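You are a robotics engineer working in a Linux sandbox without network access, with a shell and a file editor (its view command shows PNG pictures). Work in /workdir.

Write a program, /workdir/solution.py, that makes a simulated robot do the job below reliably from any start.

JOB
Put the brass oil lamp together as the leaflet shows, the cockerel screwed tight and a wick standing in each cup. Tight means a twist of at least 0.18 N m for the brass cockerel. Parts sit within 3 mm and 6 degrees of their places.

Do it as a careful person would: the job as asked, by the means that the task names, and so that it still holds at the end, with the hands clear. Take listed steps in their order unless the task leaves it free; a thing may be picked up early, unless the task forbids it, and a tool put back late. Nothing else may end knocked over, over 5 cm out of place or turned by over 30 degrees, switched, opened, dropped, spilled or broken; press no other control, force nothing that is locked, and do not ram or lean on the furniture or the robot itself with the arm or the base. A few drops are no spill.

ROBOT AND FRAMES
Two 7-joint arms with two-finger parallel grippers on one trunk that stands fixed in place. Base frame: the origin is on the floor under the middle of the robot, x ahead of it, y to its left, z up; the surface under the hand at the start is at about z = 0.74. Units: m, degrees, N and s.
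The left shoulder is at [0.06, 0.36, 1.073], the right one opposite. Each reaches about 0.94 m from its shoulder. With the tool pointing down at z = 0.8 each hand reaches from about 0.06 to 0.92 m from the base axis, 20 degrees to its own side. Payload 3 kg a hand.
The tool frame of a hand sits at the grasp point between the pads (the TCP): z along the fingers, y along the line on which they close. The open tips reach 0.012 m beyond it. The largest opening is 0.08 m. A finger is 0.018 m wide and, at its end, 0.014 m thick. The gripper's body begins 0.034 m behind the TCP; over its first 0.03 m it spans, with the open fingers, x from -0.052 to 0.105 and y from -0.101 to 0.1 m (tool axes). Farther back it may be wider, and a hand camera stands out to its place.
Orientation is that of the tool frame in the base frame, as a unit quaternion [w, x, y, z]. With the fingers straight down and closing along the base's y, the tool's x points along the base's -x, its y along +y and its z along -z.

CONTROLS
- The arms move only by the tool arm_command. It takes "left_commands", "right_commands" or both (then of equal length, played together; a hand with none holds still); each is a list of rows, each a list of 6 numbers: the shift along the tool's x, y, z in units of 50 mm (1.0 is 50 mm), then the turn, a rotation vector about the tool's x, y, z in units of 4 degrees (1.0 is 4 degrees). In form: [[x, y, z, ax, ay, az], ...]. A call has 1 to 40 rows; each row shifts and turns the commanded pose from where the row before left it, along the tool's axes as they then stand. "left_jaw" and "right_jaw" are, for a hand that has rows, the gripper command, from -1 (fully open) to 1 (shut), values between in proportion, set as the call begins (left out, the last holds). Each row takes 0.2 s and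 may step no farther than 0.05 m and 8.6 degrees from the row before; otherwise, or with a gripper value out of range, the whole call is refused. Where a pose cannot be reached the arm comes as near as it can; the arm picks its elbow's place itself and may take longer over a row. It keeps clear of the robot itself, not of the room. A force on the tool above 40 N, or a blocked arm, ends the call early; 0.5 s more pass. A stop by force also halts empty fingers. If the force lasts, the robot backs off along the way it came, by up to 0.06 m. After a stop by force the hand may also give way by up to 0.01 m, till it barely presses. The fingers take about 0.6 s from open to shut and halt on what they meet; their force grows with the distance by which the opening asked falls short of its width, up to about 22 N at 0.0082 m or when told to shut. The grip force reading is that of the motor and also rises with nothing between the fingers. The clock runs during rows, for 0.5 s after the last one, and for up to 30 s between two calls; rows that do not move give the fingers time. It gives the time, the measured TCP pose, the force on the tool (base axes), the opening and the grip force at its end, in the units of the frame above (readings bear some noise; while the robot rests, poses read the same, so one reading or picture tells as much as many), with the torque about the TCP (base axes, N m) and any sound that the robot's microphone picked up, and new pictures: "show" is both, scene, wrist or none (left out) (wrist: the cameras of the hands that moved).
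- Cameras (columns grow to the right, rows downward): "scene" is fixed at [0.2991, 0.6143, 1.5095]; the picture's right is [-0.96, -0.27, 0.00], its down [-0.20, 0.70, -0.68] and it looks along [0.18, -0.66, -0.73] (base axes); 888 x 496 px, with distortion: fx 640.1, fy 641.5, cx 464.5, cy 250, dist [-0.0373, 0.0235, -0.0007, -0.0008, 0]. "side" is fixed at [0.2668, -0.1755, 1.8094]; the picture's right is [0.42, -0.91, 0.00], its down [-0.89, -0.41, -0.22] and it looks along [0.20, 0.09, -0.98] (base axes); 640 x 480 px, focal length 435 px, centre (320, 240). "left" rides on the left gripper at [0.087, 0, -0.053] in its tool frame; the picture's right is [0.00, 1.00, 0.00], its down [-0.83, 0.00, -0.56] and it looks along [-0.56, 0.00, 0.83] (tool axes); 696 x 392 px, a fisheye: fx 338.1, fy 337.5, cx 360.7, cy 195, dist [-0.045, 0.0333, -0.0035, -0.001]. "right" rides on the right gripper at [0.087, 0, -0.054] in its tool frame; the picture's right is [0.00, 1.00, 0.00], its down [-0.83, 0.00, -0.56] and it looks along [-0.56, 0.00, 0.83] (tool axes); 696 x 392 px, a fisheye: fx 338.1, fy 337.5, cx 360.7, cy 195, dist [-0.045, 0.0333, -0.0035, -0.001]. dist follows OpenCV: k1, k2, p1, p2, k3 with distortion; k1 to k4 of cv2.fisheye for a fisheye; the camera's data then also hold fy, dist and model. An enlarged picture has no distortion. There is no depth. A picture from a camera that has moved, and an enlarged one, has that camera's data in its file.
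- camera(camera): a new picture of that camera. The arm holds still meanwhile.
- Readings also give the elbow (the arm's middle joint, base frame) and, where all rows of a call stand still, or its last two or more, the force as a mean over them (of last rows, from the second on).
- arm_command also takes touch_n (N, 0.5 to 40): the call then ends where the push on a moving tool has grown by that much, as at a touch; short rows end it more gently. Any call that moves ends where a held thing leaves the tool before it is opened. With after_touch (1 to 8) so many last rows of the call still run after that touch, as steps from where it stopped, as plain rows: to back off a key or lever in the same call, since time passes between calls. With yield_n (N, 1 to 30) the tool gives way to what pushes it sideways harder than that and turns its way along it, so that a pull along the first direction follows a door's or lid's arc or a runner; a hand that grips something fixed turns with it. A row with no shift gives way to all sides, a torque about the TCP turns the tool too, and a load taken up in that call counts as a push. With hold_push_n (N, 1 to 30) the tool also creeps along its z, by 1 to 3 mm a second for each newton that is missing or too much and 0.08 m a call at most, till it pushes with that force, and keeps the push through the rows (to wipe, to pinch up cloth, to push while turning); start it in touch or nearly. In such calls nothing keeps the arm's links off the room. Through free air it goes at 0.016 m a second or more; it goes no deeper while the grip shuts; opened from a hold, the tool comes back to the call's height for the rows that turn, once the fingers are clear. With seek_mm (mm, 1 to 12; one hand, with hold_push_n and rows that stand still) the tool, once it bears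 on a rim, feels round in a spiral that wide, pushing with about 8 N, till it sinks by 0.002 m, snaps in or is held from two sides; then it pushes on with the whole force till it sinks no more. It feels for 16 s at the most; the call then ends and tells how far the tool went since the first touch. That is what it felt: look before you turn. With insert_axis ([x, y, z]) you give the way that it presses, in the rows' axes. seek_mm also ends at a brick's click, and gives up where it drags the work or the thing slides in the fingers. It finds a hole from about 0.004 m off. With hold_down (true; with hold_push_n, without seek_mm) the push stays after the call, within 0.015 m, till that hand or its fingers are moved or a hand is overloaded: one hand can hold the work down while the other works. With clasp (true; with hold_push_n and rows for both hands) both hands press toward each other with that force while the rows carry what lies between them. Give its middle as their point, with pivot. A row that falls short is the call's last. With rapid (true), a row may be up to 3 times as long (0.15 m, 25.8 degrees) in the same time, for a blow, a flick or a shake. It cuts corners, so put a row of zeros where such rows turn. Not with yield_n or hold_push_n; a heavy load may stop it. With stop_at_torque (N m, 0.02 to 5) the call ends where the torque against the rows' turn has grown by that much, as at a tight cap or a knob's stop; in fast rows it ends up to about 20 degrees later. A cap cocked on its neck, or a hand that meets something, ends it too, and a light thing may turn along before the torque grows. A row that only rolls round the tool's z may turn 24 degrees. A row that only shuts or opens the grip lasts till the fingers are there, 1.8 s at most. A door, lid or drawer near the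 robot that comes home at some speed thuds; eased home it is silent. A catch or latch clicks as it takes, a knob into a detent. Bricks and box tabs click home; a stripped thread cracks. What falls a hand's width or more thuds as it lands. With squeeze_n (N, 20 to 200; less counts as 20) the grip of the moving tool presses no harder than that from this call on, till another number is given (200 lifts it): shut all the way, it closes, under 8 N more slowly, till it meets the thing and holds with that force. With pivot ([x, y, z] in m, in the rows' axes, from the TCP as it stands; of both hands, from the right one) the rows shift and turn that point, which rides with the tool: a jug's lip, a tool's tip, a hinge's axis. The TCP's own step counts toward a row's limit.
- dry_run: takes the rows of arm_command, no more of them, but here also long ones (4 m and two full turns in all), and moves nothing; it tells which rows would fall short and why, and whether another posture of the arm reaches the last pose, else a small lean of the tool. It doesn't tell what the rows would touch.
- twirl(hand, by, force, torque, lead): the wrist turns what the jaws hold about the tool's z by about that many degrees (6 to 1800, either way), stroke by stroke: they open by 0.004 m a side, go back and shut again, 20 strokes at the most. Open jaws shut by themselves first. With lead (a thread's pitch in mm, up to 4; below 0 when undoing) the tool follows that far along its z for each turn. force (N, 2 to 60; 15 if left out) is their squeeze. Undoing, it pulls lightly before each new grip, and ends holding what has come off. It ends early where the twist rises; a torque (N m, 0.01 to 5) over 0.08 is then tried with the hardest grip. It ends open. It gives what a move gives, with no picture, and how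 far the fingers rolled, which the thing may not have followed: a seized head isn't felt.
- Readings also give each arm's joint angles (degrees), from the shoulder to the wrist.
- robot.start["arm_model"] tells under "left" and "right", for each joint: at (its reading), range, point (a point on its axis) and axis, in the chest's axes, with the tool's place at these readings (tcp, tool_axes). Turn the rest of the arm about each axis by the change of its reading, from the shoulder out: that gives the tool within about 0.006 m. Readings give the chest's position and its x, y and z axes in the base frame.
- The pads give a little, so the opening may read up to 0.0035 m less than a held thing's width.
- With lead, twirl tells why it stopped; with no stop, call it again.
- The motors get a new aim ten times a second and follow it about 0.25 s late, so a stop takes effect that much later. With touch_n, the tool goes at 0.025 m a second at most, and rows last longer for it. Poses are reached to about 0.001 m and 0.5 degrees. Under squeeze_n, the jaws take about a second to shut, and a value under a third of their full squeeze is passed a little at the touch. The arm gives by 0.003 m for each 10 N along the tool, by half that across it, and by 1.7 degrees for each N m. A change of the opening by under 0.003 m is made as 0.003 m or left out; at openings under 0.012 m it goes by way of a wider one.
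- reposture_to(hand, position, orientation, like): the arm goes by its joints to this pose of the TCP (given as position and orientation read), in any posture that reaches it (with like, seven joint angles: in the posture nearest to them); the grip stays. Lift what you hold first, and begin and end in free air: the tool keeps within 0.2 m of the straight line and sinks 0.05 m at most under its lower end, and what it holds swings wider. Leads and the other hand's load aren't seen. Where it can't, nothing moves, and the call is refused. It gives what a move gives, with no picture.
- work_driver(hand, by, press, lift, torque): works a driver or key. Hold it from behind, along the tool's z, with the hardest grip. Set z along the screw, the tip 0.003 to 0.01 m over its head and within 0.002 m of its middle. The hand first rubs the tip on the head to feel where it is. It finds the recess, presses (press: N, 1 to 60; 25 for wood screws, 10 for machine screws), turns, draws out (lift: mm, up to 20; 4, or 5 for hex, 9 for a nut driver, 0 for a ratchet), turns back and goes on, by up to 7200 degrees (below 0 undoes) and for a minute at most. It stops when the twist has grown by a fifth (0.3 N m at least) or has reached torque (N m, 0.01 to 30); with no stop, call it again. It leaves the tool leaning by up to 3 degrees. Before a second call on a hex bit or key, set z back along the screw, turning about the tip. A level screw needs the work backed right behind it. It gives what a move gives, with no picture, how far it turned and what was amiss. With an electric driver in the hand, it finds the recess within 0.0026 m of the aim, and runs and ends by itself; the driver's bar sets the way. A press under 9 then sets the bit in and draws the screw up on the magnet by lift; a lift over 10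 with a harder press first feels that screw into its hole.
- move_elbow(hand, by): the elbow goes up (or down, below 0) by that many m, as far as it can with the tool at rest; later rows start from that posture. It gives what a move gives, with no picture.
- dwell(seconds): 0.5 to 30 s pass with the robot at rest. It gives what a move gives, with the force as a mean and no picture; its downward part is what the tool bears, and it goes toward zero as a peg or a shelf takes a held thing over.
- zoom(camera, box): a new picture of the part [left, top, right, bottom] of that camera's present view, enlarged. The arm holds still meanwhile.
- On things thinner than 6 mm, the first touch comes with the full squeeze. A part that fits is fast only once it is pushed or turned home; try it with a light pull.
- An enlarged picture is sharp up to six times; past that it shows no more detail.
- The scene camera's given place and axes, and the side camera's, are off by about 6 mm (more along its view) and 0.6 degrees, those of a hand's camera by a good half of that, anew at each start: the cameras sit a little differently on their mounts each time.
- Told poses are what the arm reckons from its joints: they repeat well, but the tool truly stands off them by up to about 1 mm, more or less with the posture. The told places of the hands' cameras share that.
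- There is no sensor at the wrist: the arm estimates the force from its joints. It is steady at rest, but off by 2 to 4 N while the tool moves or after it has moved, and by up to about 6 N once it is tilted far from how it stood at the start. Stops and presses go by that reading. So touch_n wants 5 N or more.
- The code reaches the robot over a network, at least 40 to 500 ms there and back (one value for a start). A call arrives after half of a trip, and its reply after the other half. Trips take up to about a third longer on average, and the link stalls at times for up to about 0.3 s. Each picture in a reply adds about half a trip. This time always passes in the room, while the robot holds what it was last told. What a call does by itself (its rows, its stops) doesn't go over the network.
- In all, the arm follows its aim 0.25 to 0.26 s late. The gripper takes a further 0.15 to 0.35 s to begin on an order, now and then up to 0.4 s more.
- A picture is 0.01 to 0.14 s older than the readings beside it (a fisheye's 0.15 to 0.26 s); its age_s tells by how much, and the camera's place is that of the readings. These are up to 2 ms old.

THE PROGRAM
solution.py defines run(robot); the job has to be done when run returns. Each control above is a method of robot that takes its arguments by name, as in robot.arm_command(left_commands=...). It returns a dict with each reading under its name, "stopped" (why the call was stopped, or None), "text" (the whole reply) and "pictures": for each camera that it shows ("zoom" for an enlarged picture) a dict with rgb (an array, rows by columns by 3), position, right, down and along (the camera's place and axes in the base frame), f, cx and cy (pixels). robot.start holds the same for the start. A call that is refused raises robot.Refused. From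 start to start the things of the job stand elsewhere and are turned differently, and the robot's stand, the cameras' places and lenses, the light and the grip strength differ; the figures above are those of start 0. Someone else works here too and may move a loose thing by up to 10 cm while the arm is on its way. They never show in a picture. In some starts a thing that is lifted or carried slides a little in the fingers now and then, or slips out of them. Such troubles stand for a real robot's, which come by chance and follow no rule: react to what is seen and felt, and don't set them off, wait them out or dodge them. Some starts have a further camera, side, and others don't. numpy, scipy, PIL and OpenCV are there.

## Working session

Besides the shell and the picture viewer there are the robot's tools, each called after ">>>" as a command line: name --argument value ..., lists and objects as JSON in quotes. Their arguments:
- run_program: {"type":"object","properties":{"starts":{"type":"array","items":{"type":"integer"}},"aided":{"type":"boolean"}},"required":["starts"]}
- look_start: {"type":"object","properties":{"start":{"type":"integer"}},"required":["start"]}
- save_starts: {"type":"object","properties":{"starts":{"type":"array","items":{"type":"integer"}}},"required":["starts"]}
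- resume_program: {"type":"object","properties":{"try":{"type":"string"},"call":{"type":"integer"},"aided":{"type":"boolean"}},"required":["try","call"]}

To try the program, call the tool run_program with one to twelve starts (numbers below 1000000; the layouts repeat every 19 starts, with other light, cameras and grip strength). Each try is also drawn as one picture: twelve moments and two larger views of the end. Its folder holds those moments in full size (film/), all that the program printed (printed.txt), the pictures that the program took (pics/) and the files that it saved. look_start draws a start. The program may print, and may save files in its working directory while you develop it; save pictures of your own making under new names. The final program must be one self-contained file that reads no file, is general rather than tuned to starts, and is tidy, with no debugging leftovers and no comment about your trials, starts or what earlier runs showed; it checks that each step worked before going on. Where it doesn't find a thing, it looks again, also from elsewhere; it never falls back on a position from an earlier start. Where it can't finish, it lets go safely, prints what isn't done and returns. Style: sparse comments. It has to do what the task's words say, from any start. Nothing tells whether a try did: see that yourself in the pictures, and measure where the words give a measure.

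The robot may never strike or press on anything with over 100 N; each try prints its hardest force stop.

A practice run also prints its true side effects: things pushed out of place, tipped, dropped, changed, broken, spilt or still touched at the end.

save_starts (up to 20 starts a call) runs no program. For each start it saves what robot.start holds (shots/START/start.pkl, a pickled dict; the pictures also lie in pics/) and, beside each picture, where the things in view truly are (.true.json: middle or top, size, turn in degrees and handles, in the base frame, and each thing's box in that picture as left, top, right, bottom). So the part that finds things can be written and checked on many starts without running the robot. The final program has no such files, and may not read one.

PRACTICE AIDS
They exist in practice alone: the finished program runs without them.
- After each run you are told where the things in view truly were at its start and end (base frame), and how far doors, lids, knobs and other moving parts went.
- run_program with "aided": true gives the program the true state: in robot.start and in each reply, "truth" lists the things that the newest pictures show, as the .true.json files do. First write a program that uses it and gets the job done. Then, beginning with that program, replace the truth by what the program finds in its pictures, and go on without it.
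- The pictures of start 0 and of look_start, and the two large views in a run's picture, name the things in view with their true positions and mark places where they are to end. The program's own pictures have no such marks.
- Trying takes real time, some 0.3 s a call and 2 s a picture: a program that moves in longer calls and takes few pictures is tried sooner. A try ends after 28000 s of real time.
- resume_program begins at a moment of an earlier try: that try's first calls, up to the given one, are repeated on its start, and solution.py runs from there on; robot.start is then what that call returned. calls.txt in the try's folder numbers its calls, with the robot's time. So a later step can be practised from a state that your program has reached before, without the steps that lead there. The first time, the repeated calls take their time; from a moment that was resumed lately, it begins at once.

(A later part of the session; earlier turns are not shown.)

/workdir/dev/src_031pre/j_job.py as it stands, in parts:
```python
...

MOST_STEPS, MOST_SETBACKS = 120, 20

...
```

>>> run_program --starts '[108,115,114,112,119,139,135,109]' --aided true

```text
start 108: the program ran to its end; ended at 759 s after 444 calls; force stops 0; side effects: none; picture: runs/031_start108/film.png
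truly, at the start (base frame, m): lamp foot middle [0.628, -0.046, 0.831], turned 100.0 degrees; bulbous stem middle [0.5, 0.113, 0.768], turned -1.0 degrees; five-armed crown middle [0.674, 0.19, 0.751], turned 85.0 degrees; ribbed stem middle [0.495, 0.223, 0.761], turned 117.0 degrees; oil cup middle [0.476, -0.186, 0.751], turned 99.0 degrees; cotton wick middle [0.763, -0.156, 0.757], turned 70.0 degrees; oil cup middle [0.406, -0.253, 0.751], turned -15.0 degrees; cotton wick middle [0.563, -0.362, 0.757], turned -23.0 degrees; oil cup middle [0.484, -0.004, 0.751], turned 147.0 degrees; cotton wick middle [0.468, -0.278, 0.757], turned 135.0 degrees; oil cup middle [0.767, -0.099, 0.751], turned -84.0 degrees; cotton wick middle [0.636, -0.312, 0.757], turned -39.0 degrees; oil cup middle [0.624, -0.186, 0.751], turned -30.0 degrees; cotton wick middle [0.438, -0.372, 0.757], turned 99.0 degrees; brass cockerel middle [0.396, 0.072, 0.774], turned -119.0 degrees; pittu tube middle [0.685, 0.33, 0.802], turned 90.0 degrees
truly, at the end (base frame, m): lamp foot middle [0.657, -0.002, 0.831], turned 96.0 degrees; bulbous stem middle [0.656, -0.002, 0.818], turned 0.0 degrees; five-armed crown middle [0.655, 0.004, 0.857], turned 15.0 degrees; ribbed stem middle [0.657, -0.002, 0.889], turned 106.0 degrees; oil cup middle [0.639, 0.062, 0.856], turned 114.0 degrees; cotton wick middle [0.708, -0.043, 0.873], turned 150.0 degrees; oil cup middle [0.59, 0.002, 0.856], turned 57.0 degrees; cotton wick middle [0.59, 0.003, 0.873], turned 33.0 degrees; oil cup middle [0.712, 0.035, 0.856], turned 75.0 degrees; cotton wick middle [0.713, 0.037, 0.873], turned 123.0 degrees; oil cup middle [0.708, -0.042, 0.856], turned 12.0 degrees; cotton wick middle [0.633, -0.062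, 0.873], turned 59.0 degrees; oil cup middle [0.633, -0.063, 0.856], turned -6.0 degrees; cotton wick middle [0.639, 0.063, 0.873], turned 115.0 degrees; brass cockerel middle [0.656, -0.002, 0.944], turned -47.0 degrees; oil cake middle [0.518, -0.561, 0.762], turned -90.0 degrees
('wick', 1, 99)
DONE 444 calls 759.1 s

start 115: the program ran to its end; ended at 5591 s after 2012 calls; force stops 0; side effects: none; picture: runs/031_start115/film.png
truly, at the start (base frame, m): lamp foot middle [0.568, 0.043, 0.831], turned 91.0 degrees; bulbous stem middle [0.445, 0.176, 0.768], turned 83.0 degrees; five-armed crown middle [0.615, 0.241, 0.751], turned -103.0 degrees; ribbed stem middle [0.431, 0.113, 0.761], turned -114.0 degrees; oil cup middle [0.407, -0.239, 0.751], turned -71.0 degrees; cotton wick middle [0.407, -0.119, 0.757], turned 57.0 degrees; oil cup middle [0.411, -0.048, 0.751], turned -82.0 degrees; cotton wick middle [0.386, 0.006, 0.757], turned -5.0 degrees; oil cup middle [0.694, -0.263, 0.751], turned 13.0 degrees; cotton wick middle [0.677, -0.079, 0.757], turned 78.0 degrees; oil cup middle [0.541, -0.176, 0.751], turned -23.0 degrees; cotton wick middle [0.664, 0.002, 0.757], turned 11.0 degrees; oil cup middle [0.641, -0.182, 0.751], turned 149.0 degrees; cotton wick middle [0.61, -0.25, 0.757], turned 101.0 degrees; brass cockerel middle [0.343, 0.233, 0.774], turned -19.0 degrees; biscuit middle [0.509, -0.389, 0.756], turned -90.0 degrees
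truly, at the end (base frame, m): lamp foot middle [0.51, 0.001, 0.831], turned 90.0 degrees; bulbous stem middle [0.51, 0.0, 0.818], turned 65.0 degrees; five-armed crown middle [0.516, 0.002, 0.857], turned -79.0 degrees; ribbed stem middle [0.51, 0.0, 0.889], turned -133.0 degrees; oil cup middle [0.451, 0.029, 0.856], turned 10.0 degrees; cotton wick middle [0.57, 0.008, 0.867], turned 104.0 degrees; oil cup middle [0.575, 0.013, 0.856], turned 153.0 degrees; cotton wick middle [0.466, -0.047, 0.873], turned 27.0 degrees; oil cup middle [0.466, -0.047, 0.856], turned 120.0 degrees; cotton wick middle [0.451, 0.029, 0.873], turned -26.0 degrees; oil cup middle [0.519, 0.067, 0.856], turned -113.0 degrees; cotton wick middle [0.542, -0.057, 0.873], turned 122.0 degrees; oil cup middle [0.542, -0.057, 0.856], turned -136.0 degrees; cotton wick middle [0.786, 0.111, 0.754], turned 177.0 degrees; brass cockerel middle [0.51, 0.001, 0.944], turned -70.0 degrees; leaflet middle [0.877, 0.046, 0.873], turned -104.0 degrees
truly, parts that move: red box left front ear turns from 90 (shut) to 0 (open) degrees: -0 at the start, -0 to -0 on the way, -0 at the end
('wick', 1, 4)
Setback: stopped in row 4 (left hand): the held thing left the tool; the commanded pose is now the measured one.
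Setback: stopped in row 4 (left hand): the held thing left the tool; the commanded pose is now the measured one.
Setback: stopped in row 3 (left hand): the held thing left the tool; the commanded pose is now the measured one.
Setback: the wick does not go down.
Setback: no hand can bring the wick to its place.
Setback: no wick is in sight.
Setback: no hand can bring the wick to its place.
Setback: no hand can bring the wick to its place.
Setback: the left arm fell short.
Setback: the left arm fell short.
^^^^^^^^^^^^^^^^^^^^^^^^^^^^^
SystemExit: too many setbacks

FAILED 2012 calls 5590.8 s

start 114: the program ran to its end; ended at 1040 s after 573 calls; force stops 0; side effects: none; picture: runs/031_start114/film.png
truly, at the start (base frame, m): lamp foot middle [0.524, -0.005, 0.831], turned 175.0 degrees; bulbous stem middle [0.392, 0.044, 0.768], turned 140.0 degrees; five-armed crown middle [0.599, 0.192, 0.751], turned 74.0 degrees; ribbed stem middle [0.366, -0.02, 0.761], turned 21.0 degrees; oil cup middle [0.659, -0.188, 0.751], turned 59.0 degrees; cotton wick middle [0.626, -0.089, 0.757], turned -165.0 degrees; oil cup middle [0.349, -0.237, 0.751], turned 101.0 degrees; cotton wick middle [0.427, -0.231, 0.757], turned 33.0 degrees; oil cup middle [0.358, -0.107, 0.751], turned 69.0 degrees; cotton wick middle [0.544, -0.3, 0.757], turned 96.0 degrees; oil cup middle [0.574, -0.167, 0.751], turned 7.0 degrees; cotton wick middle [0.463, -0.113, 0.757], turned -157.0 degrees; oil cup middle [0.53, -0.242, 0.751], turned 3.0 degrees; cotton wick middle [0.588, -0.243, 0.757], turned 151.0 degrees; brass cockerel middle [0.305, 0.11, 0.774], turned -74.0 degrees; biscuit middle [0.459, -0.439, 0.756], turned -90.0 degrees
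truly, at the end (base frame, m): lamp foot middle [0.422, -0.062, 0.831], turned 172.0 degrees; bulbous stem middle [0.423, -0.062, 0.818], turned 138.0 degrees; five-armed crown middle [0.418, -0.057, 0.857], turned 51.0 degrees; ribbed stem middle [0.423, -0.061, 0.889], turned -42.0 degrees; oil cup middle [0.489, -0.064, 0.856], turned -138.0 degrees; cotton wick middle [0.367, -0.098, 0.873], turned 95.0 degrees; oil cup middle [0.367, -0.097, 0.856], turned -4.0 degrees; cotton wick middle [0.37, -0.02, 0.873], turned 157.0 degrees; oil cup middle [0.446, 0.001, 0.856], turned -1.0 degrees; cotton wick middle [0.489, -0.064, 0.873], turned -27.0 degrees; oil cup middle [0.44, -0.124, 0.856], turned 23.0 degrees; cotton wick middle [0.44, -0.124, 0.873], turned -141.0 degrees; oil cup middle [0.371, -0.02, 0.856], turned -157.0 degrees; cotton wick middle [0.446, 0.001, 0.873], turned 57.0 degrees; brass cockerel middle [0.422, -0.061, 0.944], turned -59.0 degrees; oil cake middle [0.418, -0.511, 0.762], turned -90.0 degrees
('wick', 1, 99)
DONE 573 calls 1040.1 s

start 112: the program ran to its end; ended at 898 s after 544 calls; force stops 0; side effects: none; picture: runs/031_start112/film.png
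truly, at the start (base frame, m): lamp foot middle [0.58, -0.07, 0.831], turned 176.0 degrees; bulbous stem middle [0.481, 0.054, 0.768], turned 142.0 degrees; five-armed crown middle [0.66, 0.131, 0.751], turned -10.0 degrees; ribbed stem middle [0.52, 0.246, 0.761], turned 20.0 degrees; oil cup middle [0.762, -0.155, 0.751], turned -90.0 degrees; cotton wick middle [0.462, -0.161, 0.757], turned -42.0 degrees; oil cup middle [0.426, -0.326, 0.751], turned 5.0 degrees; cotton wick middle [0.711, -0.073, 0.757], turned -23.0 degrees; oil cup middle [0.45, -0.048, 0.751], turned 34.0 degrees; cotton wick middle [0.397, -0.228, 0.757], turned -64.0 degrees; oil cup middle [0.54, -0.366, 0.751], turned -53.0 degrees; cotton wick middle [0.546, -0.178, 0.757], turned -152.0 degrees; oil cup middle [0.623, -0.329, 0.751], turned -144.0 degrees; cotton wick middle [0.69, -0.146, 0.757], turned 52.0 degrees; brass cockerel middle [0.496, 0.19, 0.774], turned -150.0 degrees; biscuit middle [0.559, -0.489, 0.756], turned -90.0 degrees
truly, at the end (base frame, m): lamp foot middle [0.572, 0.001, 0.831], turned 173.0 degrees; bulbous stem middle [0.572, 0.0, 0.818], turned 124.0 degrees; five-armed crown middle [0.574, 0.006, 0.857], turned -21.0 degrees; ribbed stem middle [0.572, 0.001, 0.889], turned -13.0 degrees; oil cup middle [0.521, 0.042, 0.856], turned 22.0 degrees; cotton wick middle [0.521, 0.041, 0.873], turned -79.0 degrees; oil cup middle [0.596, 0.062, 0.856], turned -1.0 degrees; cotton wick middle [0.519, -0.036, 0.873], turned -111.0 degrees; oil cup middle [0.638, -0.002, 0.856], turned -75.0 degrees; cotton wick middle [0.596, 0.062, 0.873], turned -129.0 degrees; oil cup middle [0.517, -0.035, 0.856], turned 40.0 degrees; cotton wick middle [0.638, -0.002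, 0.873], turned -65.0 degrees; oil cup middle [0.59, -0.062, 0.856], turned 6.0 degrees; cotton wick middle [0.591, -0.061, 0.873], turned 68.0 degrees; brass cockerel middle [0.572, 0.001, 0.944], turned -60.0 degrees; oil cake middle [0.518, -0.561, 0.762], turned -90.0 degrees
('cup', 0, 14)
DONE 544 calls 898.2 s

start 119: the program ran to its end; ended at 839 s after 382 calls; force stops 0; side effects: none; picture: runs/031_start119/film.png
truly, at the start (base frame, m): lamp foot middle [0.569, 0.098, 0.831], turned 88.0 degrees; bulbous stem middle [0.363, 0.355, 0.768], turned 88.0 degrees; five-armed crown middle [0.516, 0.307, 0.751], turned -170.0 degrees; ribbed stem middle [0.392, 0.114, 0.761], turned 136.0 degrees; oil cup middle [0.394, -0.22, 0.751], turned -114.0 degrees; cotton wick middle [0.449, 0.041, 0.757], turned -101.0 degrees; oil cup middle [0.76, -0.149, 0.751], turned -103.0 degrees; cotton wick middle [0.687, -0.087, 0.757], turned -18.0 degrees; oil cup middle [0.648, -0.235, 0.751], turned 137.0 degrees; cotton wick middle [0.343, -0.034, 0.757], turned 143.0 degrees; oil cup middle [0.516, -0.166, 0.751], turned -174.0 degrees; cotton wick middle [0.699, -0.17, 0.757], turned -116.0 degrees; oil cup middle [0.414, -0.079, 0.751], turned 81.0 degrees; cotton wick middle [0.577, -0.137, 0.757], turned -86.0 degrees; brass cockerel middle [0.439, 0.177, 0.774], turned -77.0 degrees; biscuit middle [0.509, -0.339, 0.756], turned -90.0 degrees
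truly, at the end (base frame, m): lamp foot middle [0.57, 0.122, 0.831], turned 89.0 degrees; bulbous stem middle [0.57, 0.123, 0.818], turned 70.0 degrees; five-armed crown middle [0.576, 0.119, 0.857], turned -126.0 degrees; ribbed stem middle [0.571, 0.122, 0.889], turned 111.0 degrees; oil cup middle [0.394, -0.22, 0.751], turned -114.0 degrees; cotton wick middle [0.449, 0.041, 0.757], turned -101.0 degrees; oil cup middle [0.76, -0.149, 0.751], turned -103.0 degrees; cotton wick middle [0.687, -0.087, 0.757], turned -18.0 degrees; oil cup middle [0.648, -0.235, 0.751], turned 137.0 degrees; cotton wick middle [0.343, -0.034, 0.757], turned 143.0 degrees; oil cup middle [0.516, -0.166, 0.751], turned -174.0 degrees; cotton wick middle [0.699, -0.17, 0.757], turned -116.0 degrees; oil cup middle [0.414, -0.079, 0.751], turned 81.0 degrees; cotton wick middle [0.577, -0.137, 0.757], turned -86.0 degrees; brass cockerel middle [0.774, 0.07, 0.761], turned 32.0 degrees; leaflet middle [0.891, 0.186, 0.873], turned -83.0 degrees
truly, parts that move: red box inner wall turns from 90 (shut) to 0 (open) degrees: 0 at the start, 0 to 0 on the way, 0 at the end
('cockerel', 1, 4)
Setback: no hand can bring the cockerel to its place.
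Setback: no hand can bring the cockerel to its place.
Setback: no hand can bring the cockerel to its place.
Setback: no hand can bring the cockerel to its place.
Setback: no hand can bring the cockerel to its place.
Setback: no hand can bring the cockerel to its place.
Setback: no hand can bring the cockerel to its place.
Setback: no hand can bring the cockerel to its place.
Setback: no hand can bring the cockerel to its place.
Setback: no hand can bring the cockerel to its place.
^^^^^^^^^^^^^^^^^^^^^^^^^^^^^
SystemExit: too many setbacks

FAILED 382 calls 839.2 s

start 139: the program ran to its end; ended at 780 s after 486 calls; force stops 0; side effects: none; picture: runs/031_start139/film.png
truly, at the start (base frame, m): lamp foot middle [0.556, 0.042, 0.831], turned 92.0 degrees; bulbous stem middle [0.416, 0.198, 0.768], turned -128.0 degrees; five-armed crown middle [0.642, 0.279, 0.751], turned -4.0 degrees; ribbed stem middle [0.402, -0.101, 0.761], turned 62.0 degrees; oil cup middle [0.594, -0.083, 0.751], turned 58.0 degrees; cotton wick middle [0.71, -0.083, 0.757], turned -72.0 degrees; oil cup middle [0.632, 0.154, 0.751], turned 89.0 degrees; cotton wick middle [0.347, -0.276, 0.757], turned -101.0 degrees; oil cup middle [0.419, -0.253, 0.751], turned -116.0 degrees; cotton wick middle [0.704, -0.252, 0.757], turned 70.0 degrees; oil cup middle [0.507, -0.157, 0.751], turned 156.0 degrees; cotton wick middle [0.653, -0.119, 0.757], turned -20.0 degrees; oil cup middle [0.631, -0.213, 0.751], turned 63.0 degrees; cotton wick middle [0.719, 0.11, 0.757], turned 135.0 degrees; brass cockerel middle [0.359, 0.32, 0.774], turned 69.0 degrees; fudge middle [0.591, -0.389, 0.758], turned -6.0 degrees
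truly, at the end (base frame, m): lamp foot middle [0.511, 0.089, 0.831], turned 95.0 degrees; bulbous stem middle [0.511, 0.09, 0.818], turned -128.0 degrees; five-armed crown middle [0.512, 0.096, 0.857], turned -1.0 degrees; ribbed stem middle [0.511, 0.09, 0.889], turned 95.0 degrees; oil cup middle [0.472, 0.037, 0.856], turned 7.0 degrees; cotton wick middle [0.513, 0.155, 0.873], turned -87.0 degrees; oil cup middle [0.513, 0.156, 0.856], turned 104.0 degrees; cotton wick middle [0.576, 0.111, 0.873], turned -159.0 degrees; oil cup middle [0.575, 0.109, 0.856], turned 172.0 degrees; cotton wick middle [0.551, 0.036, 0.873], turned -120.0 degrees; oil cup middle [0.55, 0.036, 0.856], turned -154.0 degrees; cotton wick middle [0.449, 0.11, 0.873], turned -53.0 degrees; oil cup middle [0.45, 0.11, 0.856], turned 105.0 degrees; cotton wick middle [0.471, 0.036, 0.873], turned 40.0 degrees; brass cockerel middle [0.511, 0.089, 0.944], turned 102.0 degrees; red box left front ear middle [0.407, -0.563, 0.741], turned to -0.0 degrees (shut 90.0, open 0.0)
truly, parts that move: red box left front ear turns from 90 (shut) to 0 (open) degrees: -0 at the start, -0 to -0 on the way, -0 at the end
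('ribbed stem', 1, 3)
DONE 486 calls 779.7 s

start 135: the program ran to its end; ended at 918 s after 510 calls; force stops 0; side effects: none; picture: runs/031_start135/film.png
truly, at the start (base frame, m): lamp foot middle [0.678, 0.056, 0.831], turned -35.0 degrees; bulbous stem middle [0.493, 0.037, 0.768], turned 99.0 degrees; five-armed crown middle [0.716, 0.294, 0.751], turned -89.0 degrees; ribbed stem middle [0.396, 0.022, 0.761], turned 63.0 degrees; oil cup middle [0.411, 0.195, 0.751], turned -113.0 degrees; cotton wick middle [0.734, -0.204, 0.757], turned -163.0 degrees; oil cup middle [0.62, -0.261, 0.751], turned -56.0 degrees; cotton wick middle [0.772, -0.203, 0.757], turned -85.0 degrees; oil cup middle [0.391, -0.143, 0.751], turned 143.0 degrees; cotton wick middle [0.455, -0.215, 0.757], turned -146.0 degrees; oil cup middle [0.415, -0.066, 0.751], turned -135.0 degrees; cotton wick middle [0.639, -0.187, 0.757], turned 87.0 degrees; oil cup middle [0.592, -0.129, 0.751], turned -80.0 degrees; cotton wick middle [0.782, -0.279, 0.757], turned -103.0 degrees; brass cockerel middle [0.476, 0.115, 0.774], turned -145.0 degrees; biscuit middle [0.559, -0.389, 0.756], turned -90.0 degrees
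truly, at the end (base frame, m): lamp foot middle [0.568, 0.092, 0.831], turned -36.0 degrees; bulbous stem middle [0.568, 0.092, 0.818], turned 104.0 degrees; five-armed crown middle [0.573, 0.088, 0.857], turned -127.0 degrees; ribbed stem middle [0.568, 0.092, 0.889], turned 83.0 degrees; oil cup middle [0.502, 0.093, 0.856], turned -24.0 degrees; cotton wick middle [0.545, 0.03, 0.873], turned -122.0 degrees; oil cup middle [0.621, 0.13, 0.856], turned -125.0 degrees; cotton wick middle [0.502, 0.093, 0.873], turned -100.0 degrees; oil cup middle [0.546, 0.03, 0.856], turned 123.0 degrees; cotton wick middle [0.548, 0.154, 0.873], turned -124.0 degrees; oil cup middle [0.549, 0.155, 0.856], turned -133.0 degrees; cotton wick middle [0.623, 0.131, 0.873], turned -24.0 degrees; oil cup middle [0.621, 0.052, 0.856], turned -71.0 degrees; cotton wick middle [0.621, 0.051, 0.873], turned 99.0 degrees; brass cockerel middle [0.568, 0.093, 0.944], turned -69.0 degrees; red box left front ear middle [0.457, -0.563, 0.741], turned to -0.0 degrees (shut 90.0, open 0.0)
truly, parts that move: red box left front ear turns from 90 (shut) to 0 (open) degrees: -0 at the start, -0 to -0 on the way, -0 at the end
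('cup', 0, 4)
DONE 510 calls 918.0 s

start 109: the program ran to its end; ended at 1069 s after 536 calls; force stops 0; side effects: none; picture: runs/031_start109/film.png
truly, at the start (base frame, m): lamp foot middle [0.561, 0.174, 0.831], turned -20.0 degrees; bulbous stem middle [0.351, 0.186, 0.768], turned 46.0 degrees; five-armed crown middle [0.577, 0.376, 0.751], turned -5.0 degrees; ribbed stem middle [0.425, 0.391, 0.761], turned -59.0 degrees; oil cup middle [0.395, 0.013, 0.751], turned 175.0 degrees; cotton wick middle [0.638, 0.018, 0.757], turned 66.0 degrees; oil cup middle [0.536, -0.13, 0.751], turned -2.0 degrees; cotton wick middle [0.697, -0.083, 0.757], turned 175.0 degrees; oil cup middle [0.459, -0.072, 0.751], turned -71.0 degrees; cotton wick middle [0.531, 0.022, 0.757], turned 92.0 degrees; oil cup middle [0.603, -0.053, 0.751], turned -170.0 degrees; cotton wick middle [0.457, -0.133, 0.757], turned -36.0 degrees; oil cup middle [0.348, -0.064, 0.751], turned 174.0 degrees; cotton wick middle [0.442, 0.109, 0.757], turned -99.0 degrees; brass cockerel middle [0.423, 0.291, 0.774], turned 39.0 degrees; biscuit middle [0.509, -0.289, 0.756], turned -90.0 degrees
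truly, at the end (base frame, m): lamp foot middle [0.481, 0.24, 0.831], turned -20.0 degrees; bulbous stem middle [0.481, 0.24, 0.818], turned 39.0 degrees; five-armed crown middle [0.48, 0.246, 0.857], turned 6.0 degrees; ribbed stem middle [0.481, 0.24, 0.889], turned -81.0 degrees; oil cup middle [0.541, 0.265, 0.856], turned 93.0 degrees; cotton wick middle [0.447, 0.183, 0.873], turned 81.0 degrees; oil cup middle [0.474, 0.305, 0.856], turned 4.0 degrees; cotton wick middle [0.542, 0.266, 0.873], turned 64.0 degrees; oil cup middle [0.524, 0.191, 0.856], turned 0.0 degrees; cotton wick middle [0.416, 0.254, 0.873], turned 21.0 degrees; oil cup middle [0.447, 0.183, 0.856], turned 174.0 degrees; cotton wick middle [0.475, 0.305, 0.873], turned -32.0 degrees; oil cup middle [0.416, 0.254, 0.856], turned -124.0 degrees; cotton wick middle [0.524, 0.191, 0.873], turned 53.0 degrees; brass cockerel middle [0.481, 0.24, 0.944], turned 150.0 degrees; red box inner wall middle [0.351, -0.57, 0.741], turned to 0.0 degrees (shut 90.0, open 0.0)
truly, parts that move: red box inner wall turns from 90 (shut) to 0 (open) degrees: 0 at the start, 0 to 0 on the way, 0 at the end; red box left front ear turns from 90 (shut) to 0 (open) degrees: -0 at the start, -0 to -0 on the way, -0 at the end
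('wick', 0, 4)
DONE 536 calls 1069.0 s
```

```bash
cd /workdir; cp dev/final_024.py solution.py; grep -n -E "LAB|SETBACK|TRUTH|take |draw_out|shift_lamp|unblock|move_lamp|centre_wick|find_loose|END" runs/031_start115/log.txt | cut -c1-220 | head -150
```

```text
6:[41 73s]    find_loose -> missing [] cup:0.91(0.693,-0.264) wic:0.91(0.406,-0.121) cup:0.91(0.541,-0.177) cup:0.91(0.641,-0.184) rib:0.88(0.430,0.113) wic:0.88(0.663,0.001) bul:0.87(0.445,0.175) wic:0.87(0.677,-0.080) 
8:[41 73s] LAB mode ('wick', 1, 4)
10:[44 90s] take bulbous stem left ease 1.20 (0.445 0.175 0.794 y-75 t-0) -> place 1 (0.569 0.043 0.891 y-78 t-0)
16:[52 105s] SETBACK stopped in row 4 (left hand): the held thing left the tool; the commanded pose is now the measured one
17:[59 114s]    TRUTH new bulbous stem [0.526, 0.176, 0.76] tilt 105 [0.724, 0.796]
24:[79 146s]    find_loose -> missing [] wic:1.11(0.405,-0.122) cup:1.09(0.641,-0.183) cup:1.09(0.694,-0.264) cup:1.08(0.541,-0.177) rib:1.07(0.430,0.112) wic:1.06(0.677,-0.081) wic:1.06(0.663,0.000) wic:1.06(0.384,0.004
27:[81 146s] take bulbous stem left ease 0.45 (0.524 0.176 0.765 y-187 t-32) -> place None (0.356 0.060 0.769 y-180 t61)
33:[93 182s]    TRUTH new bulbous stem [0.287, 0.06, 0.826] tilt 12 [0.793, 0.86]
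37:[99 196s]    TRUTH new bulbous stem [0.355, 0.06, 0.768] tilt 0 [0.74, 0.796]
39:[113 216s]    find_loose -> missing [] cup:1.10(0.694,-0.264) rib:1.09(0.431,0.112) cup:1.08(0.641,-0.184) bul:1.07(0.355,0.060) cup:1.07(0.540,-0.177) cup:1.05(0.407,-0.241) wic:1.04(0.677,-0.082) wic:1.04(0.611,-0.2
42:[115 216s] take bulbous stem left ease 1.20 (0.355 0.060 0.795 y-90 t-0) -> place 1 (0.569 0.042 0.891 y-78 t-0)
52:[132 252s] LAB edge wick 0 [0.79 0.11]
53:[134 252s] take wick left ease 0.68 (0.611 -0.252 0.773 y-75 t-28) -> place None (0.774 0.114 0.752 y-195 t56)
58:[145 283s]    TRUTH new cotton wick [0.722, 0.129, 0.814] tilt 84 [0.803, 0.825]
63:[151 296s]    TRUTH new cotton wick [0.786, 0.111, 0.754] tilt 144 [0.734, 0.774]
120:[193 430s]    find_loose -> missing ['wick'] cup:1.10(0.542,-0.176) cup:1.10(0.694,-0.265) cup:1.09(0.641,-0.183) wic:1.08(0.406,-0.121) rib:1.07(0.429,0.113) wic:1.07(0.677,-0.081) cup:1.05(0.408,-0.240) wic:1.00(0.
177:[237 578s]    find_loose -> missing ['wick'] wic:1.12(0.406,-0.121) cup:1.11(0.541,-0.177) cup:1.10(0.695,-0.264) rib:1.09(0.430,0.113) cup:1.09(0.641,-0.183) cup:1.07(0.407,-0.241) cup:1.05(0.410,-0.049) wic:1.05(0.
298:[307 831s] take wick right ease 0.81 (0.664 0.001 0.773 y-15 t18) -> place None (0.420 0.030 0.773 y90 t18)
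308:[326 882s] take crown left ease 1.20 (0.609 0.242 0.760 y-84 t-0) -> place 2 (0.569 0.042 0.891 y-60 t-0)
309:[329 889s]    TRUTH new cotton wick [0.42, 0.03, 0.757] tilt 0 [0.74, 0.774]
320:[345 912s] take ribbed stem left ease 1.20 (0.430 0.113 0.773 y-60 t-0) -> place 3 (0.568 0.043 0.901 y-79 t-0)
355:[362 939s] LAB move 4 False
357:[365 974s] take cockerel right ease 1.20 (0.342 0.233 0.790 y-200 t-0) -> place 4 (0.568 0.043 0.960 y-214 t-0)
413:[485 1261s] take cup right ease 1.13 (0.641 -0.183 0.759 y45 t-18) -> place 9 (0.600 -0.015 0.864 y-241 t-18)
425:[505 1295s] take cup left ease 1.13 (0.410 -0.049 0.759 y-45 t-18) -> place 5 (0.634 0.054 0.864 y-169 t-18)
436:[524 1324s] take cup left ease 1.13 (0.541 -0.177 0.759 y-30 t-18) -> place 6 (0.577 0.108 0.864 y-97 t-18)
442:[532 1341s] SETBACK stopped in row 4 (left hand): the held thing left the tool; the commanded pose is now the measured one
443:[540 1352s]    TRUTH new oil cup [0.536, -0.167, 0.751] tilt 0 [0.74, 0.762]
500:[583 1480s]    find_loose -> missing ['wick'] cup:1.10(0.694,-0.264) wic:1.07(0.406,-0.121) cup:1.05(0.406,-0.240) wic:1.04(0.385,0.004) wic:1.01(0.420,0.029) wic:0.95(0.676,-0.082) cup:0.88(0.535,-0.168) 59.8s
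502:[599 1512s]    find_loose -> missing ['wick'] wic:1.11(0.405,-0.122) cup:1.10(0.694,-0.264) cup:1.07(0.536,-0.169) cup:1.06(0.407,-0.241) wic:1.03(0.676,-0.081) wic:1.03(0.385,0.005) wic:1.02(0.419,0.028) 10.4s
511:[605 1529s] take cup left ease 1.13 (0.536 -0.169 0.759 y0 t-18) -> place 6 (0.576 0.108 0.864 y-97 t-18)
522:[624 1565s] take cup left ease 1.13 (0.407 -0.241 0.759 y-105 t-18) -> place 7 (0.509 0.071 0.864 y-25 t-18)
533:[644 1598s] take cup right ease 0.90 (0.694 -0.264 0.759 y-60 t-18) -> place 8 (0.522 -0.006 0.864 y47 t-18)
546:[665 1633s] take wick left ease 1.08 (0.405 -0.122 0.773 y-180 t-30) -> place 10 (0.633 0.054 0.889 y-154 t-30)
554:[678 1658s] SETBACK stopped in row 3 (left hand): the held thing left the tool; the commanded pose is now the measured one
555:[687 1671s]    TRUTH new cotton wick [0.627, 0.05, 0.867] tilt 79 [0.853, 0.881]
635:[739 1798s]    find_loose -> missing ['wick'] wic:1.08(0.385,0.004) wic:1.04(0.419,0.029) wic:1.00(0.678,-0.080) wic/135:0.80(0.789,0.109) 61.6s
679:[775 1862s]    find_loose -> missing ['wick'] wic:1.04(0.386,0.004) wic:0.99(0.676,-0.081) wic:0.98(0.420,0.028) wic/135:0.78(0.789,0.110) 25.7s
767:[828 2069s] take wick right ease 1.07 (0.386 0.004 0.774 y15 t-24) -> place 13 (0.523 -0.006 0.890 y47 t-24)
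781:[850 2105s] take wick left ease 1.06 (0.420 0.028 0.773 y-15 t-24) -> place 10 (0.634 0.055 0.890 y-169 t-24)
790:[866 2134s] SETBACK the wick does not go down
794:[881 2159s]    TRUTH new cotton wick [0.42, -0.03, 0.757] tilt 0 [0.74, 0.774]
911:[958 2385s]    find_loose -> missing ['wick'] wic:1.06(0.418,-0.032) wic:0.96(0.677,-0.081) wic/135:0.76(0.789,0.109) 100.7s
943:[989 2440s]    find_loose -> missing ['wick'] wic:1.06(0.419,-0.030) wic:1.00(0.678,-0.080) wic/135:0.69(0.798,0.102) 19.3s
1053:[1046 2665s] take wick right ease 1.08 (0.419 -0.030 0.774 y75 t-30) -> place 14 (0.599 -0.015 0.890 y-256 t-30)
1068:[1067 2695s] take wick right ease 0.84 (0.678 -0.080 0.773 y-135 t62) -> place None (0.420 -0.030 0.773 y-225 t62)
1079:[1088 2745s] take wick left ease 1.07 (0.420 -0.030 0.773 y-15 t-24) -> place 12 (0.509 0.070 0.890 y-25 t-24)
1092:[1106 2772s]    unblock -> wick False 0.0s
1093:[1106 2772s]    draw_out -> wick False 1.0s
1094:[1106 2772s]    shift_lamp -> wick False 1.0s
1095:[1106 2772s] SETBACK no hand can bring the wick to its place
1165:[1165 2930s]    find_loose -> missing ['wick']  64.9s
1179:[1189 2974s]    find_loose -> missing ['wick']  11.1s
1289:[1247 3223s] SETBACK no wick is in sight
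1420:[1341 3492s]    find_loose -> missing ['wick']  131.8s
1437:[1368 3540s]    find_loose -> missing ['wick']  12.0s
1523:[1414 3740s]    unblock -> wick False 0.0s
1524:[1414 3740s]    draw_out -> wick False 1.0s
1526:[1414 3740s] move_lamp left (0.568 0.043 0.960 y-69 t-0) -> [ 5.10000000e-01 -3.88578059e-16  7.40000000e-01]
1533:[1427 3774s]    TRUTH new lamp foot [0.51, 0.001, 0.831] tilt 0 [0.74, 0.922]
1534:[1427 3774s]    TRUTH new cotton wick [0.57, 0.008, 0.867] tilt 79 [0.853, 0.881]
1536:[1427 3774s]    shift_lamp -> wick True 4.0s
1548:[1444 3802s]    unblock -> wick False 0.0s
1549:[1445 3802s] draw_out left (0.779 0.112 0.756 y-188 t46) (-71.8 40.6 0.0)
1556:[1448 3815s]    draw_out -> wick True 6.3s
1558:[1448 3815s]    unblock -> wick False 0.0s
1559:[1448 3815s]    draw_out -> wick False 0.9s
1560:[1448 3815s]    shift_lamp -> wick False 1.0s
1561:[1448 3815s] SETBACK no hand can bring the wick to its place
1640:[1516 4017s]    find_loose -> missing ['wick'] wic/135:0.75(0.789,0.110) 79.1s
1672:[1550 4104s]    find_loose -> missing ['wick']  31.4s
1775:[1605 4326s]    unblock -> wick False 0.0s
1776:[1606 4326s] draw_out left (0.779 0.112 0.756 y-188 t46) (-72.1 40.8 0.0)
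1783:[1609 4349s]    draw_out -> wick True 7.3s
1785:[1609 4349s]    unblock -> wick False 0.0s
1786:[1609 4349s]    draw_out -> wick False 1.3s
1787:[1609 4349s]    shift_lamp -> wick False 1.2s
1788:[1609 4349s] SETBACK no hand can bring the wick to its place
1878:[1681 4559s]    find_loose -> missing ['wick']  89.3s
1893:[1707 4611s]    find_loose -> missing ['wick']  14.4s
1992:[1764 4833s] SETBACK the left arm fell short
2069:[1828 5005s]    find_loose -> missing ['wick']  80.9s
2084:[1853 5050s]    find_loose -> missing ['wick']  12.7s
2112:[1870 5121s] SETBACK the left arm fell short
2161:[1916 5232s]    find_loose -> missing ['wick'] wic/135:0.78(0.789,0.110) 50.4s
2197:[1953 5330s]    find_loose -> missing ['wick']  39.1s
2300:[2007 5566s]    unblock -> wick False 0.0s
2301:[2009 5582s] draw_out left (0.778 0.113 0.756 y-188 t46) (-67.8 39.2 0.0)
2304:[2012 5591s]    draw_out -> wick True 3.3s
2306:[2012 5591s]    unblock -> wick False 0.0s
2307:[2012 5591s]    draw_out -> wick False 1.4s
2308:[2012 5591s]    shift_lamp -> wick False 1.3s
2309:[2012 5591s] SETBACK no hand can bring the wick to its place
2331:    if len(_S['set']) > _MAX_SETBACKS: raise SystemExit('too many setbacks')
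```

```bash
cd /workdir; sed -n '544,562p' runs/031_start115/log.txt | cut -c1-260; echo ...; grep -n -E "examine|fit wick" runs/031_start115/log.txt | sed -n '1,5p' | cut -c1-200; sed -n '781,793p' runs/031_start115/log.txt | cut -c1-240; sed -n '670,690p' runs/031_start115/calls.txt | cut -c1-200
```

```text
[662 1627s]    examine -> 8 0.9 0.1s
[662 1627s]    best_way -> 1.08 0.7s
[665 1633s] take wick left ease 1.08 (0.405 -0.122 0.773 y-180 t-30) -> place 10 (0.633 0.054 0.889 y-154 t-30)
[668 1642s]    fit wick s=0.92 d(2.1 2.5) turn 0.0 err(-0.1 -0.3 0.0) tilt0 0.1s
[668 1642s]    close_look -> wick r0.012 from 1.11/0 (0.405,-0.122) 0.92/0 err(-0.1 -0.3 0.0) tilt0 0.1s
[670 1644s]    still_there -> wick s=0.85 d(0.9 0.0 -0.2) 0.1s
[672 1648s]    grasp -> gap 0.0042 off(-0.1 -0.6 -0.1) grip 36.2 0.1s
[676 1655s]    load wick True took d(0.4 0.2 0.6) sw 0.0 err(0.6 -0.4 -0.6) tilt1 | s=0.61 d(0.4 0.2 0.6) sw 0.0 | s=0.79 d(2.1 0.2 -1.1) sw 1.6
[677 1655s]    fit cup s=0.78 d(1.7 1.3) turn -0.0 err(2.0 0.6 0.0) tilt0 0.1s
[678 1658s]    arm left {} [0.6339, 0.0552, 0.9051] F [0.6, -1.2, -1.3] Mz 0.31 gap 0.0 the held thing left the tool; the comman  
[678 1658s] SETBACK stopped in row 3 (left hand): the held thing left the tool; the commanded pose is now the measured one
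[687 1671s]    TRUTH new cotton wick [0.627, 0.05, 0.867] tilt 79 [0.853, 0.881]
[701 1691s]    fit lamp s=0.60 d(0.5 3.8) turn -0.2 err(0.2 -0.3 0.0) tilt0 1.6s
[704 1697s]    fit wick/90 s=0.65 d(-0.1 -0.3) turn -2.4 err(2.8 -3.7 6.0) tilt144 1.7s
[704 1697s]    fit wick s=0.28 d(7.8 -6.3) turn 0.0 err(10.6 -9.7 6.0) tilt144 0.0s
[704 1697s]    fit wick/108 s=0.51 d(0.5 -1.6) turn 1.1 err(3.4 -5.0 6.0) tilt144 1.6s
[704 1697s]    fit wick/135 s=0.61 d(-1.7 1.9) turn 11.2 err(1.2 -1.5 6.0) tilt144 1.6s
[704 1697s]    fit wick/50 s=0.50 d(1.8 -9.8) turn 67.5 err(4.7 -13.3 6.0) tilt144 1.6s
[704 1697s]    close_look -> wick r0.02 from 0.45/90 (0.789,0.108) None err(2.9 -3.4 6.0) tilt144 6.8s
...
51:[132 252s]    examine -> 1 0.2 0.1s
54:[137 267s]    fit wick s=0.94 d(-0.8 1.7) turn 0.0 err(0.5 -0.0 0.0) tilt0 0.0s
65:[168 328s]    fit wick/50 s=0.47 d(-17.8 18.0) turn -128.9 err(65.7 422.8 0.0) tilt0 1.4s
66:[168 328s]    fit wick s=0.26 d(-21.4 6.1) turn -0.0 err(62.1 411.0 0.0) tilt0 0.0s
67:[168 328s]    fit wick/108 s=0.32 d(-1.4 7.0) turn 129.5 err(82.1 411.8 0.0) tilt0 1.4s
[850 2105s] take wick left ease 1.06 (0.420 0.028 0.773 y-15 t-24) -> place 10 (0.634 0.055 0.890 y-169 t-24)
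[852 2111s]    elbow left [-0.0139, 0.3589, 1.3911] 
[854 2113s]    fit wick s=0.97 d(0.2 1.8) turn 0.0 err(-0.3 -0.2 0.0) tilt0 0.1s
[854 2113s]    close_look -> wick r0.012 from 0.98/0 (0.420,0.028) 0.97/0 err(-0.3 -0.2 0.0) tilt0 0.1s
[856 2115s]    still_there -> wick s=0.86 d(0.4 0.0 -0.3) 0.1s
[858 2119s]    grasp -> gap 0.0046 off(0.4 0.5 0.4) grip 35.9 0.1s
[862 2128s]    load wick True took d(-0.0 0.6 -0.1) sw 0.0 err(0.6 0.2 0.5) tilt1 | s=0.77 d(-0.0 0.6 -0.1) sw 0.0 | s=0.90 d(1.5 0.6 -1.1) sw 0.9
[863 2128s]    fit cup s=0.83 d(0.5 0.7) turn 0.0 err(1.1 0.4 0.0) tilt0 0.1s
[865 2132s]    arm left {'touch_n': 7} [0.6344, 0.0557, 0.9087] F [0.6, 0.3, 0.5] Mz 0.36 gap 0.0042 the force on the tool changed by as much  
[866 2134s] SETBACK the wick does not go down
[875 2148s]    load wick True took d(0.1 0.3 0.1) sw 0.0 err(-0.6 0.9 0.2) tilt2 | s=0.77 d(0.1 0.3 0.1) sw 0.0 | s=0.90 d(1.0 0.3 -0.4) sw 0.6
[877 2152s]    lower -> off(-0.6 0.1 0.4) F [-0.2, 0.5, -0.2] gap 0.0042 0.0s
[879 2155s]    stand -> [ 0.419 -0.03 ] 0.2s
670 1644.5 s zoom
671 1646.7 s arm_command
672 1648.1 s arm_command
673 1649.7 s arm_command
674 1653.1 s arm_command
675 1655.0 s arm_command
676 1655.3 s zoom
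677 1655.9 s zoom
678 1657.6 s arm_command
679 1659.4 s arm_command
680 1660.8 s arm_command
681 1662.8 s arm_command
682 1664.6 s arm_command
683 1664.9 s dry_run
684 1666.3 s arm_command
685 1666.7 s dry_run
686 1670.7 s arm_command
687 1671.0 s camera
688 1671.4 s camera
689 1674.2 s arm_command
690 1674.5 s camera
```

```bash
cd /workdir; for f in runs/*/log.txt; do grep -H -B3 -E "left the tool|slipped out" $f | grep -E "take |load |SETBACK|fit " | tail -50 | cut -c1-200 | grep -E "SETBACK" | sed "s/: the held thing.*//" ; done | wc -l; python3 - <<'E'
import glob,re
for f in sorted(glob.glob('runs/*/log.txt')):
    L=open(f).read().split('\n')
    last=None
    for i,l in enumerate(L):
        m=re.match(r'\[(\d+) (\d+)s\] take (.*?) (left|right) ease',l)
        if m: last=(int(m[1]),m[3],l)
        if 'SETBACK' in l and ('left the tool' in l or 'slipped out' in l) and last:
            n=int(re.match(r'\[(\d+)',l)[1])
            nxt=[x for x in L[i:i+12] if 'TRUTH new' in x]
            arm=[x for x in L[max(i-2,0):i] if ' arm ' in x]
            pos=re.search(r'\} (\[.*?\])',arm[-1])[1] if arm else ''
            print(f[5:17],last[1][:6],n-last[0],pos,'->',re.sub(r'.*TRUTH new ','',nxt[0])[:60] if nxt else '')
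E
```

```text
54
011_start15/ crown 24 [0.8143, 0.411, 1.0744] -> five-armed crown [0.839, 0.468, 0.751] tilt 180 [0.74, 0.762
011_start15/ crown 42  -> 
011_start7/l bulbou 7 [0.5684, -0.1568, 0.8989] -> bulbous stem [0.527, -0.118, 0.76] tilt 105 [0.733, 0.787]
011_start7/l bulbou 49  -> 
013_start11/ crown 8 [0.5782, 0.279, 0.8604] -> five-armed crown [0.576, 0.271, 0.751] tilt 0 [0.74, 0.762]
013_start11/ wick 9 [0.6113, -0.1603, 1.0694] -> cotton wick [0.614, -0.198, 0.757] tilt 0 [0.74, 0.774]
013_start17/ crown 8 [0.6588, 0.1262, 0.8596] -> 
013_start17/ crown 8 [0.6617, 0.1245, 0.8607] -> five-armed crown [0.665, 0.129, 0.751] tilt 0 [0.74, 0.762]
014_start11/ cocker 8 [0.4497, -0.0901, 0.8896] -> brass cockerel [0.539, -0.051, 0.75] tilt 102 [0.728, 0.773]
014_start21/ crown 8 [0.7106, 0.294, 0.8597] -> five-armed crown [0.719, 0.297, 0.751] tilt 0 [0.74, 0.762]
014_start21/ cup 9 [0.3904, -0.1701, 0.8549] -> oil cup [0.4, -0.159, 0.751] tilt 0 [0.74, 0.762]
014_start21/ cup 13 [0.3904, -0.1701, 0.8549] -> oil cup [0.4, -0.159, 0.751] tilt 0 [0.74, 0.762]
014_start22/ wick 9 [0.4203, -0.2877, 1.0641] -> cotton wick [0.449, -0.268, 0.746] tilt 108 [0.731, 0.762]
014_start33/ cup 9 [0.3887, 0.0387, 0.8549] -> oil cup [0.378, 0.021, 0.751] tilt 0 [0.74, 0.762]
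014_start33/ cup 14 [0.3887, 0.0387, 0.8549] -> oil cup [0.378, 0.021, 0.751] tilt 0 [0.74, 0.762]
014_start7/l wick 8 [0.7224, -0.1556, 0.8608] -> cotton wick [0.859, -0.07, 0.746] tilt 108 [0.729, 0.764]
015_start38/ ribbed 11 [0.2808, -0.0816, 0.9031] -> ribbed stem [0.286, 0.084, 0.753] tilt 90 [0.736, 0.769]
015_start45/ bulbou 8 [0.5683, -0.1577, 0.8942] -> bulbous stem [0.564, -0.159, 0.768] tilt 0 [0.74, 0.796]
016_start62/ bulbou 9 [0.3775, 0.3797, 0.8905] -> bulbous stem [0.441, 0.386, 0.761] tilt 75 [0.734, 0.789]
017_start77/ ribbed 8 [0.2949, 0.0055, 0.8286] -> ribbed stem [0.299, 0.043, 0.753] tilt 90 [0.735, 0.771]
017_start82/ ribbed 8 [0.3824, -0.067, 0.8636] -> ribbed stem [0.367, -0.066, 0.761] tilt 0 [0.74, 0.782]
018_start89/ cup 8 [0.4744, 0.0361, 0.8479] -> oil cup [0.481, 0.0, 0.751] tilt 0 [0.74, 0.762]
018_start91/ wick 10 [0.6883, -0.0828, 1.0704] -> cotton wick [0.732, -0.161, 0.746] tilt 108 [0.731, 0.762]
018_start91/ wick 9 [0.7637, -0.1114, 1.0704] -> cotton wick [0.775, -0.128, 0.757] tilt 0 [0.74, 0.774]
018_start98/ bulbou 8 [0.4888, -0.2195, 0.8946] -> 
018_start98/ crown 9 [0.6226, 0.1708, 0.9796] -> five-armed crown [0.637, 0.169, 0.751] tilt 0 [0.74, 0.762]
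018_start98/ cup 8 [0.5666, -0.2424, 0.855] -> oil cup [0.519, -0.284, 0.751] tilt 180 [0.74, 0.762]
019_start91/ wick 12 [0.4455, 0.0088, 0.7964] -> cotton wick [0.558, 0.025, 0.746] tilt 108 [0.731, 0.762]
021_start102 crown 8 [0.6876, 0.2254, 0.8601] -> five-armed crown [0.689, 0.218, 0.751] tilt 0 [0.74, 0.762]
021_start102 cocker 8 [0.4251, -0.0064, 0.8861] -> oil cup [0.451, 0.067, 0.753] tilt 15 [0.735, 0.771]
021_start103 ribbed 8 [0.4615, -0.0522, 0.8722] -> ribbed stem [0.455, -0.055, 0.761] tilt 0 [0.74, 0.782]
021_start103 cocker 8 [0.4148, 0.3213, 0.89] -> brass cockerel [0.41, 0.381, 0.75] tilt 102 [0.728, 0.773]
021_start103 cocker 9 [0.3905, 0.4234, 0.8253] -> brass cockerel [0.413, 0.403, 0.75] tilt 102 [0.728, 0.773]
021_start104 bulbou 8 [0.4483, -0.024, 0.8946] -> bulbous stem [0.444, -0.024, 0.768] tilt 0 [0.74, 0.796]
021_start105 cup 9 [0.8281, -0.115, 0.8487] -> oil cup [0.756, -0.108, 0.751] tilt 180 [0.74, 0.762]
023_start115 cup 8 [0.4141, -0.213, 0.855] -> oil cup [0.405, -0.21, 0.751] tilt 0 [0.74, 0.762]
023_start119 bulbou 9 [0.3544, 0.2667, 0.8944] -> bulbous stem [0.359, 0.271, 0.768] tilt 0 [0.74, 0.796]
023_start119 cup 8 [0.539, -0.1536, 0.8557] -> oil cup [0.489, -0.08, 0.751] tilt 180 [0.74, 0.762]
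023_start119 wick 9 [0.5729, -0.0583, 1.0701] -> cotton wick [0.523, -0.068, 0.746] tilt 108 [0.731, 0.762]
026_start138 cup 9 [0.6398, -0.1977, 1.0678] -> 
026_start139 crown 8 [0.6414, 0.2736, 0.8598] -> 
026_start139 ribbed 8 [0.4032, -0.0995, 0.8744] -> ribbed stem [0.397, -0.101, 0.761] tilt 0 [0.74, 0.782]
026_start139 cup 9 [0.635, 0.1782, 1.0681] -> oil cup [0.76, 0.157, 0.753] tilt 16 [0.735, 0.771]
026_start143 cup 8 [0.8036, -0.0212, 0.8491] -> oil cup [0.809, -0.017, 0.751] tilt 0 [0.74, 0.762]
027_start139 cup 8 [0.6702, 0.1943, 0.8552] -> oil cup [0.683, 0.189, 0.751] tilt 0 [0.74, 0.762]
029_start114 wick 9 [0.4892, -0.0006, 0.8587] -> cotton wick [0.45, 0.001, 0.757] tilt 0 [0.74, 0.774]
029_start119 wick 9 [0.5768, -0.0618, 1.0703] -> cotton wick [0.592, -0.094, 0.746] tilt 108 [0.731, 0.762]
029_start139 ribbed 8 [0.4029, -0.0995, 0.873] -> ribbed stem [0.391, -0.1, 0.761] tilt 0 [0.74, 0.782]
030_start114 ribbed 8 [0.3652, -0.0196, 0.8721] -> 
030_start119 crown 8 [0.5143, 0.3144, 0.8588] -> five-armed crown [0.519, 0.307, 0.751] tilt 0 [0.74, 0.762]
031_start115 bulbou 8 [0.445, 0.1761, 0.895] -> bulbous stem [0.526, 0.176, 0.76] tilt 105 [0.724, 0.796]
031_start115 cup 8 [0.5186, -0.1617, 0.8545] -> oil cup [0.536, -0.167, 0.751] tilt 0 [0.74, 0.762]
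031_start115 wick 13 [0.6339, 0.0552, 0.9051] -> cotton wick [0.627, 0.05, 0.867] tilt 79 [0.853, 0.881]
```

```bash
cd /workdir; for f in runs/0{16,18,21,23,26,29,30,31}*/log.txt; do if grep -q "END" $f; then grep -c SETBACK $f; fi; done | sort -n | uniq -c; sed -i 's/MOST_STEPS, MOST_SETBACKS = 120, 20/MOST_STEPS, MOST_SETBACKS = 120, 14/' src/j_job.py; python3 dev/lint.py; sh dev/build.sh solution.py; cp solution.py dev/final_032.py; md5sum solution.py; grep -n -E "open\(|pickle|truth|_log" solution.py
```

```text
     30 0
      9 1
      7 2
      4 3
      5 4
      1 5
      2 6
      5 7
      2 8
      1 9
      1 10
once: ['numpy']
undefined: {'touch'}
ignore {'mask'}
long: []
385d98f6c1191bde659e42833d98287c  solution.py
```

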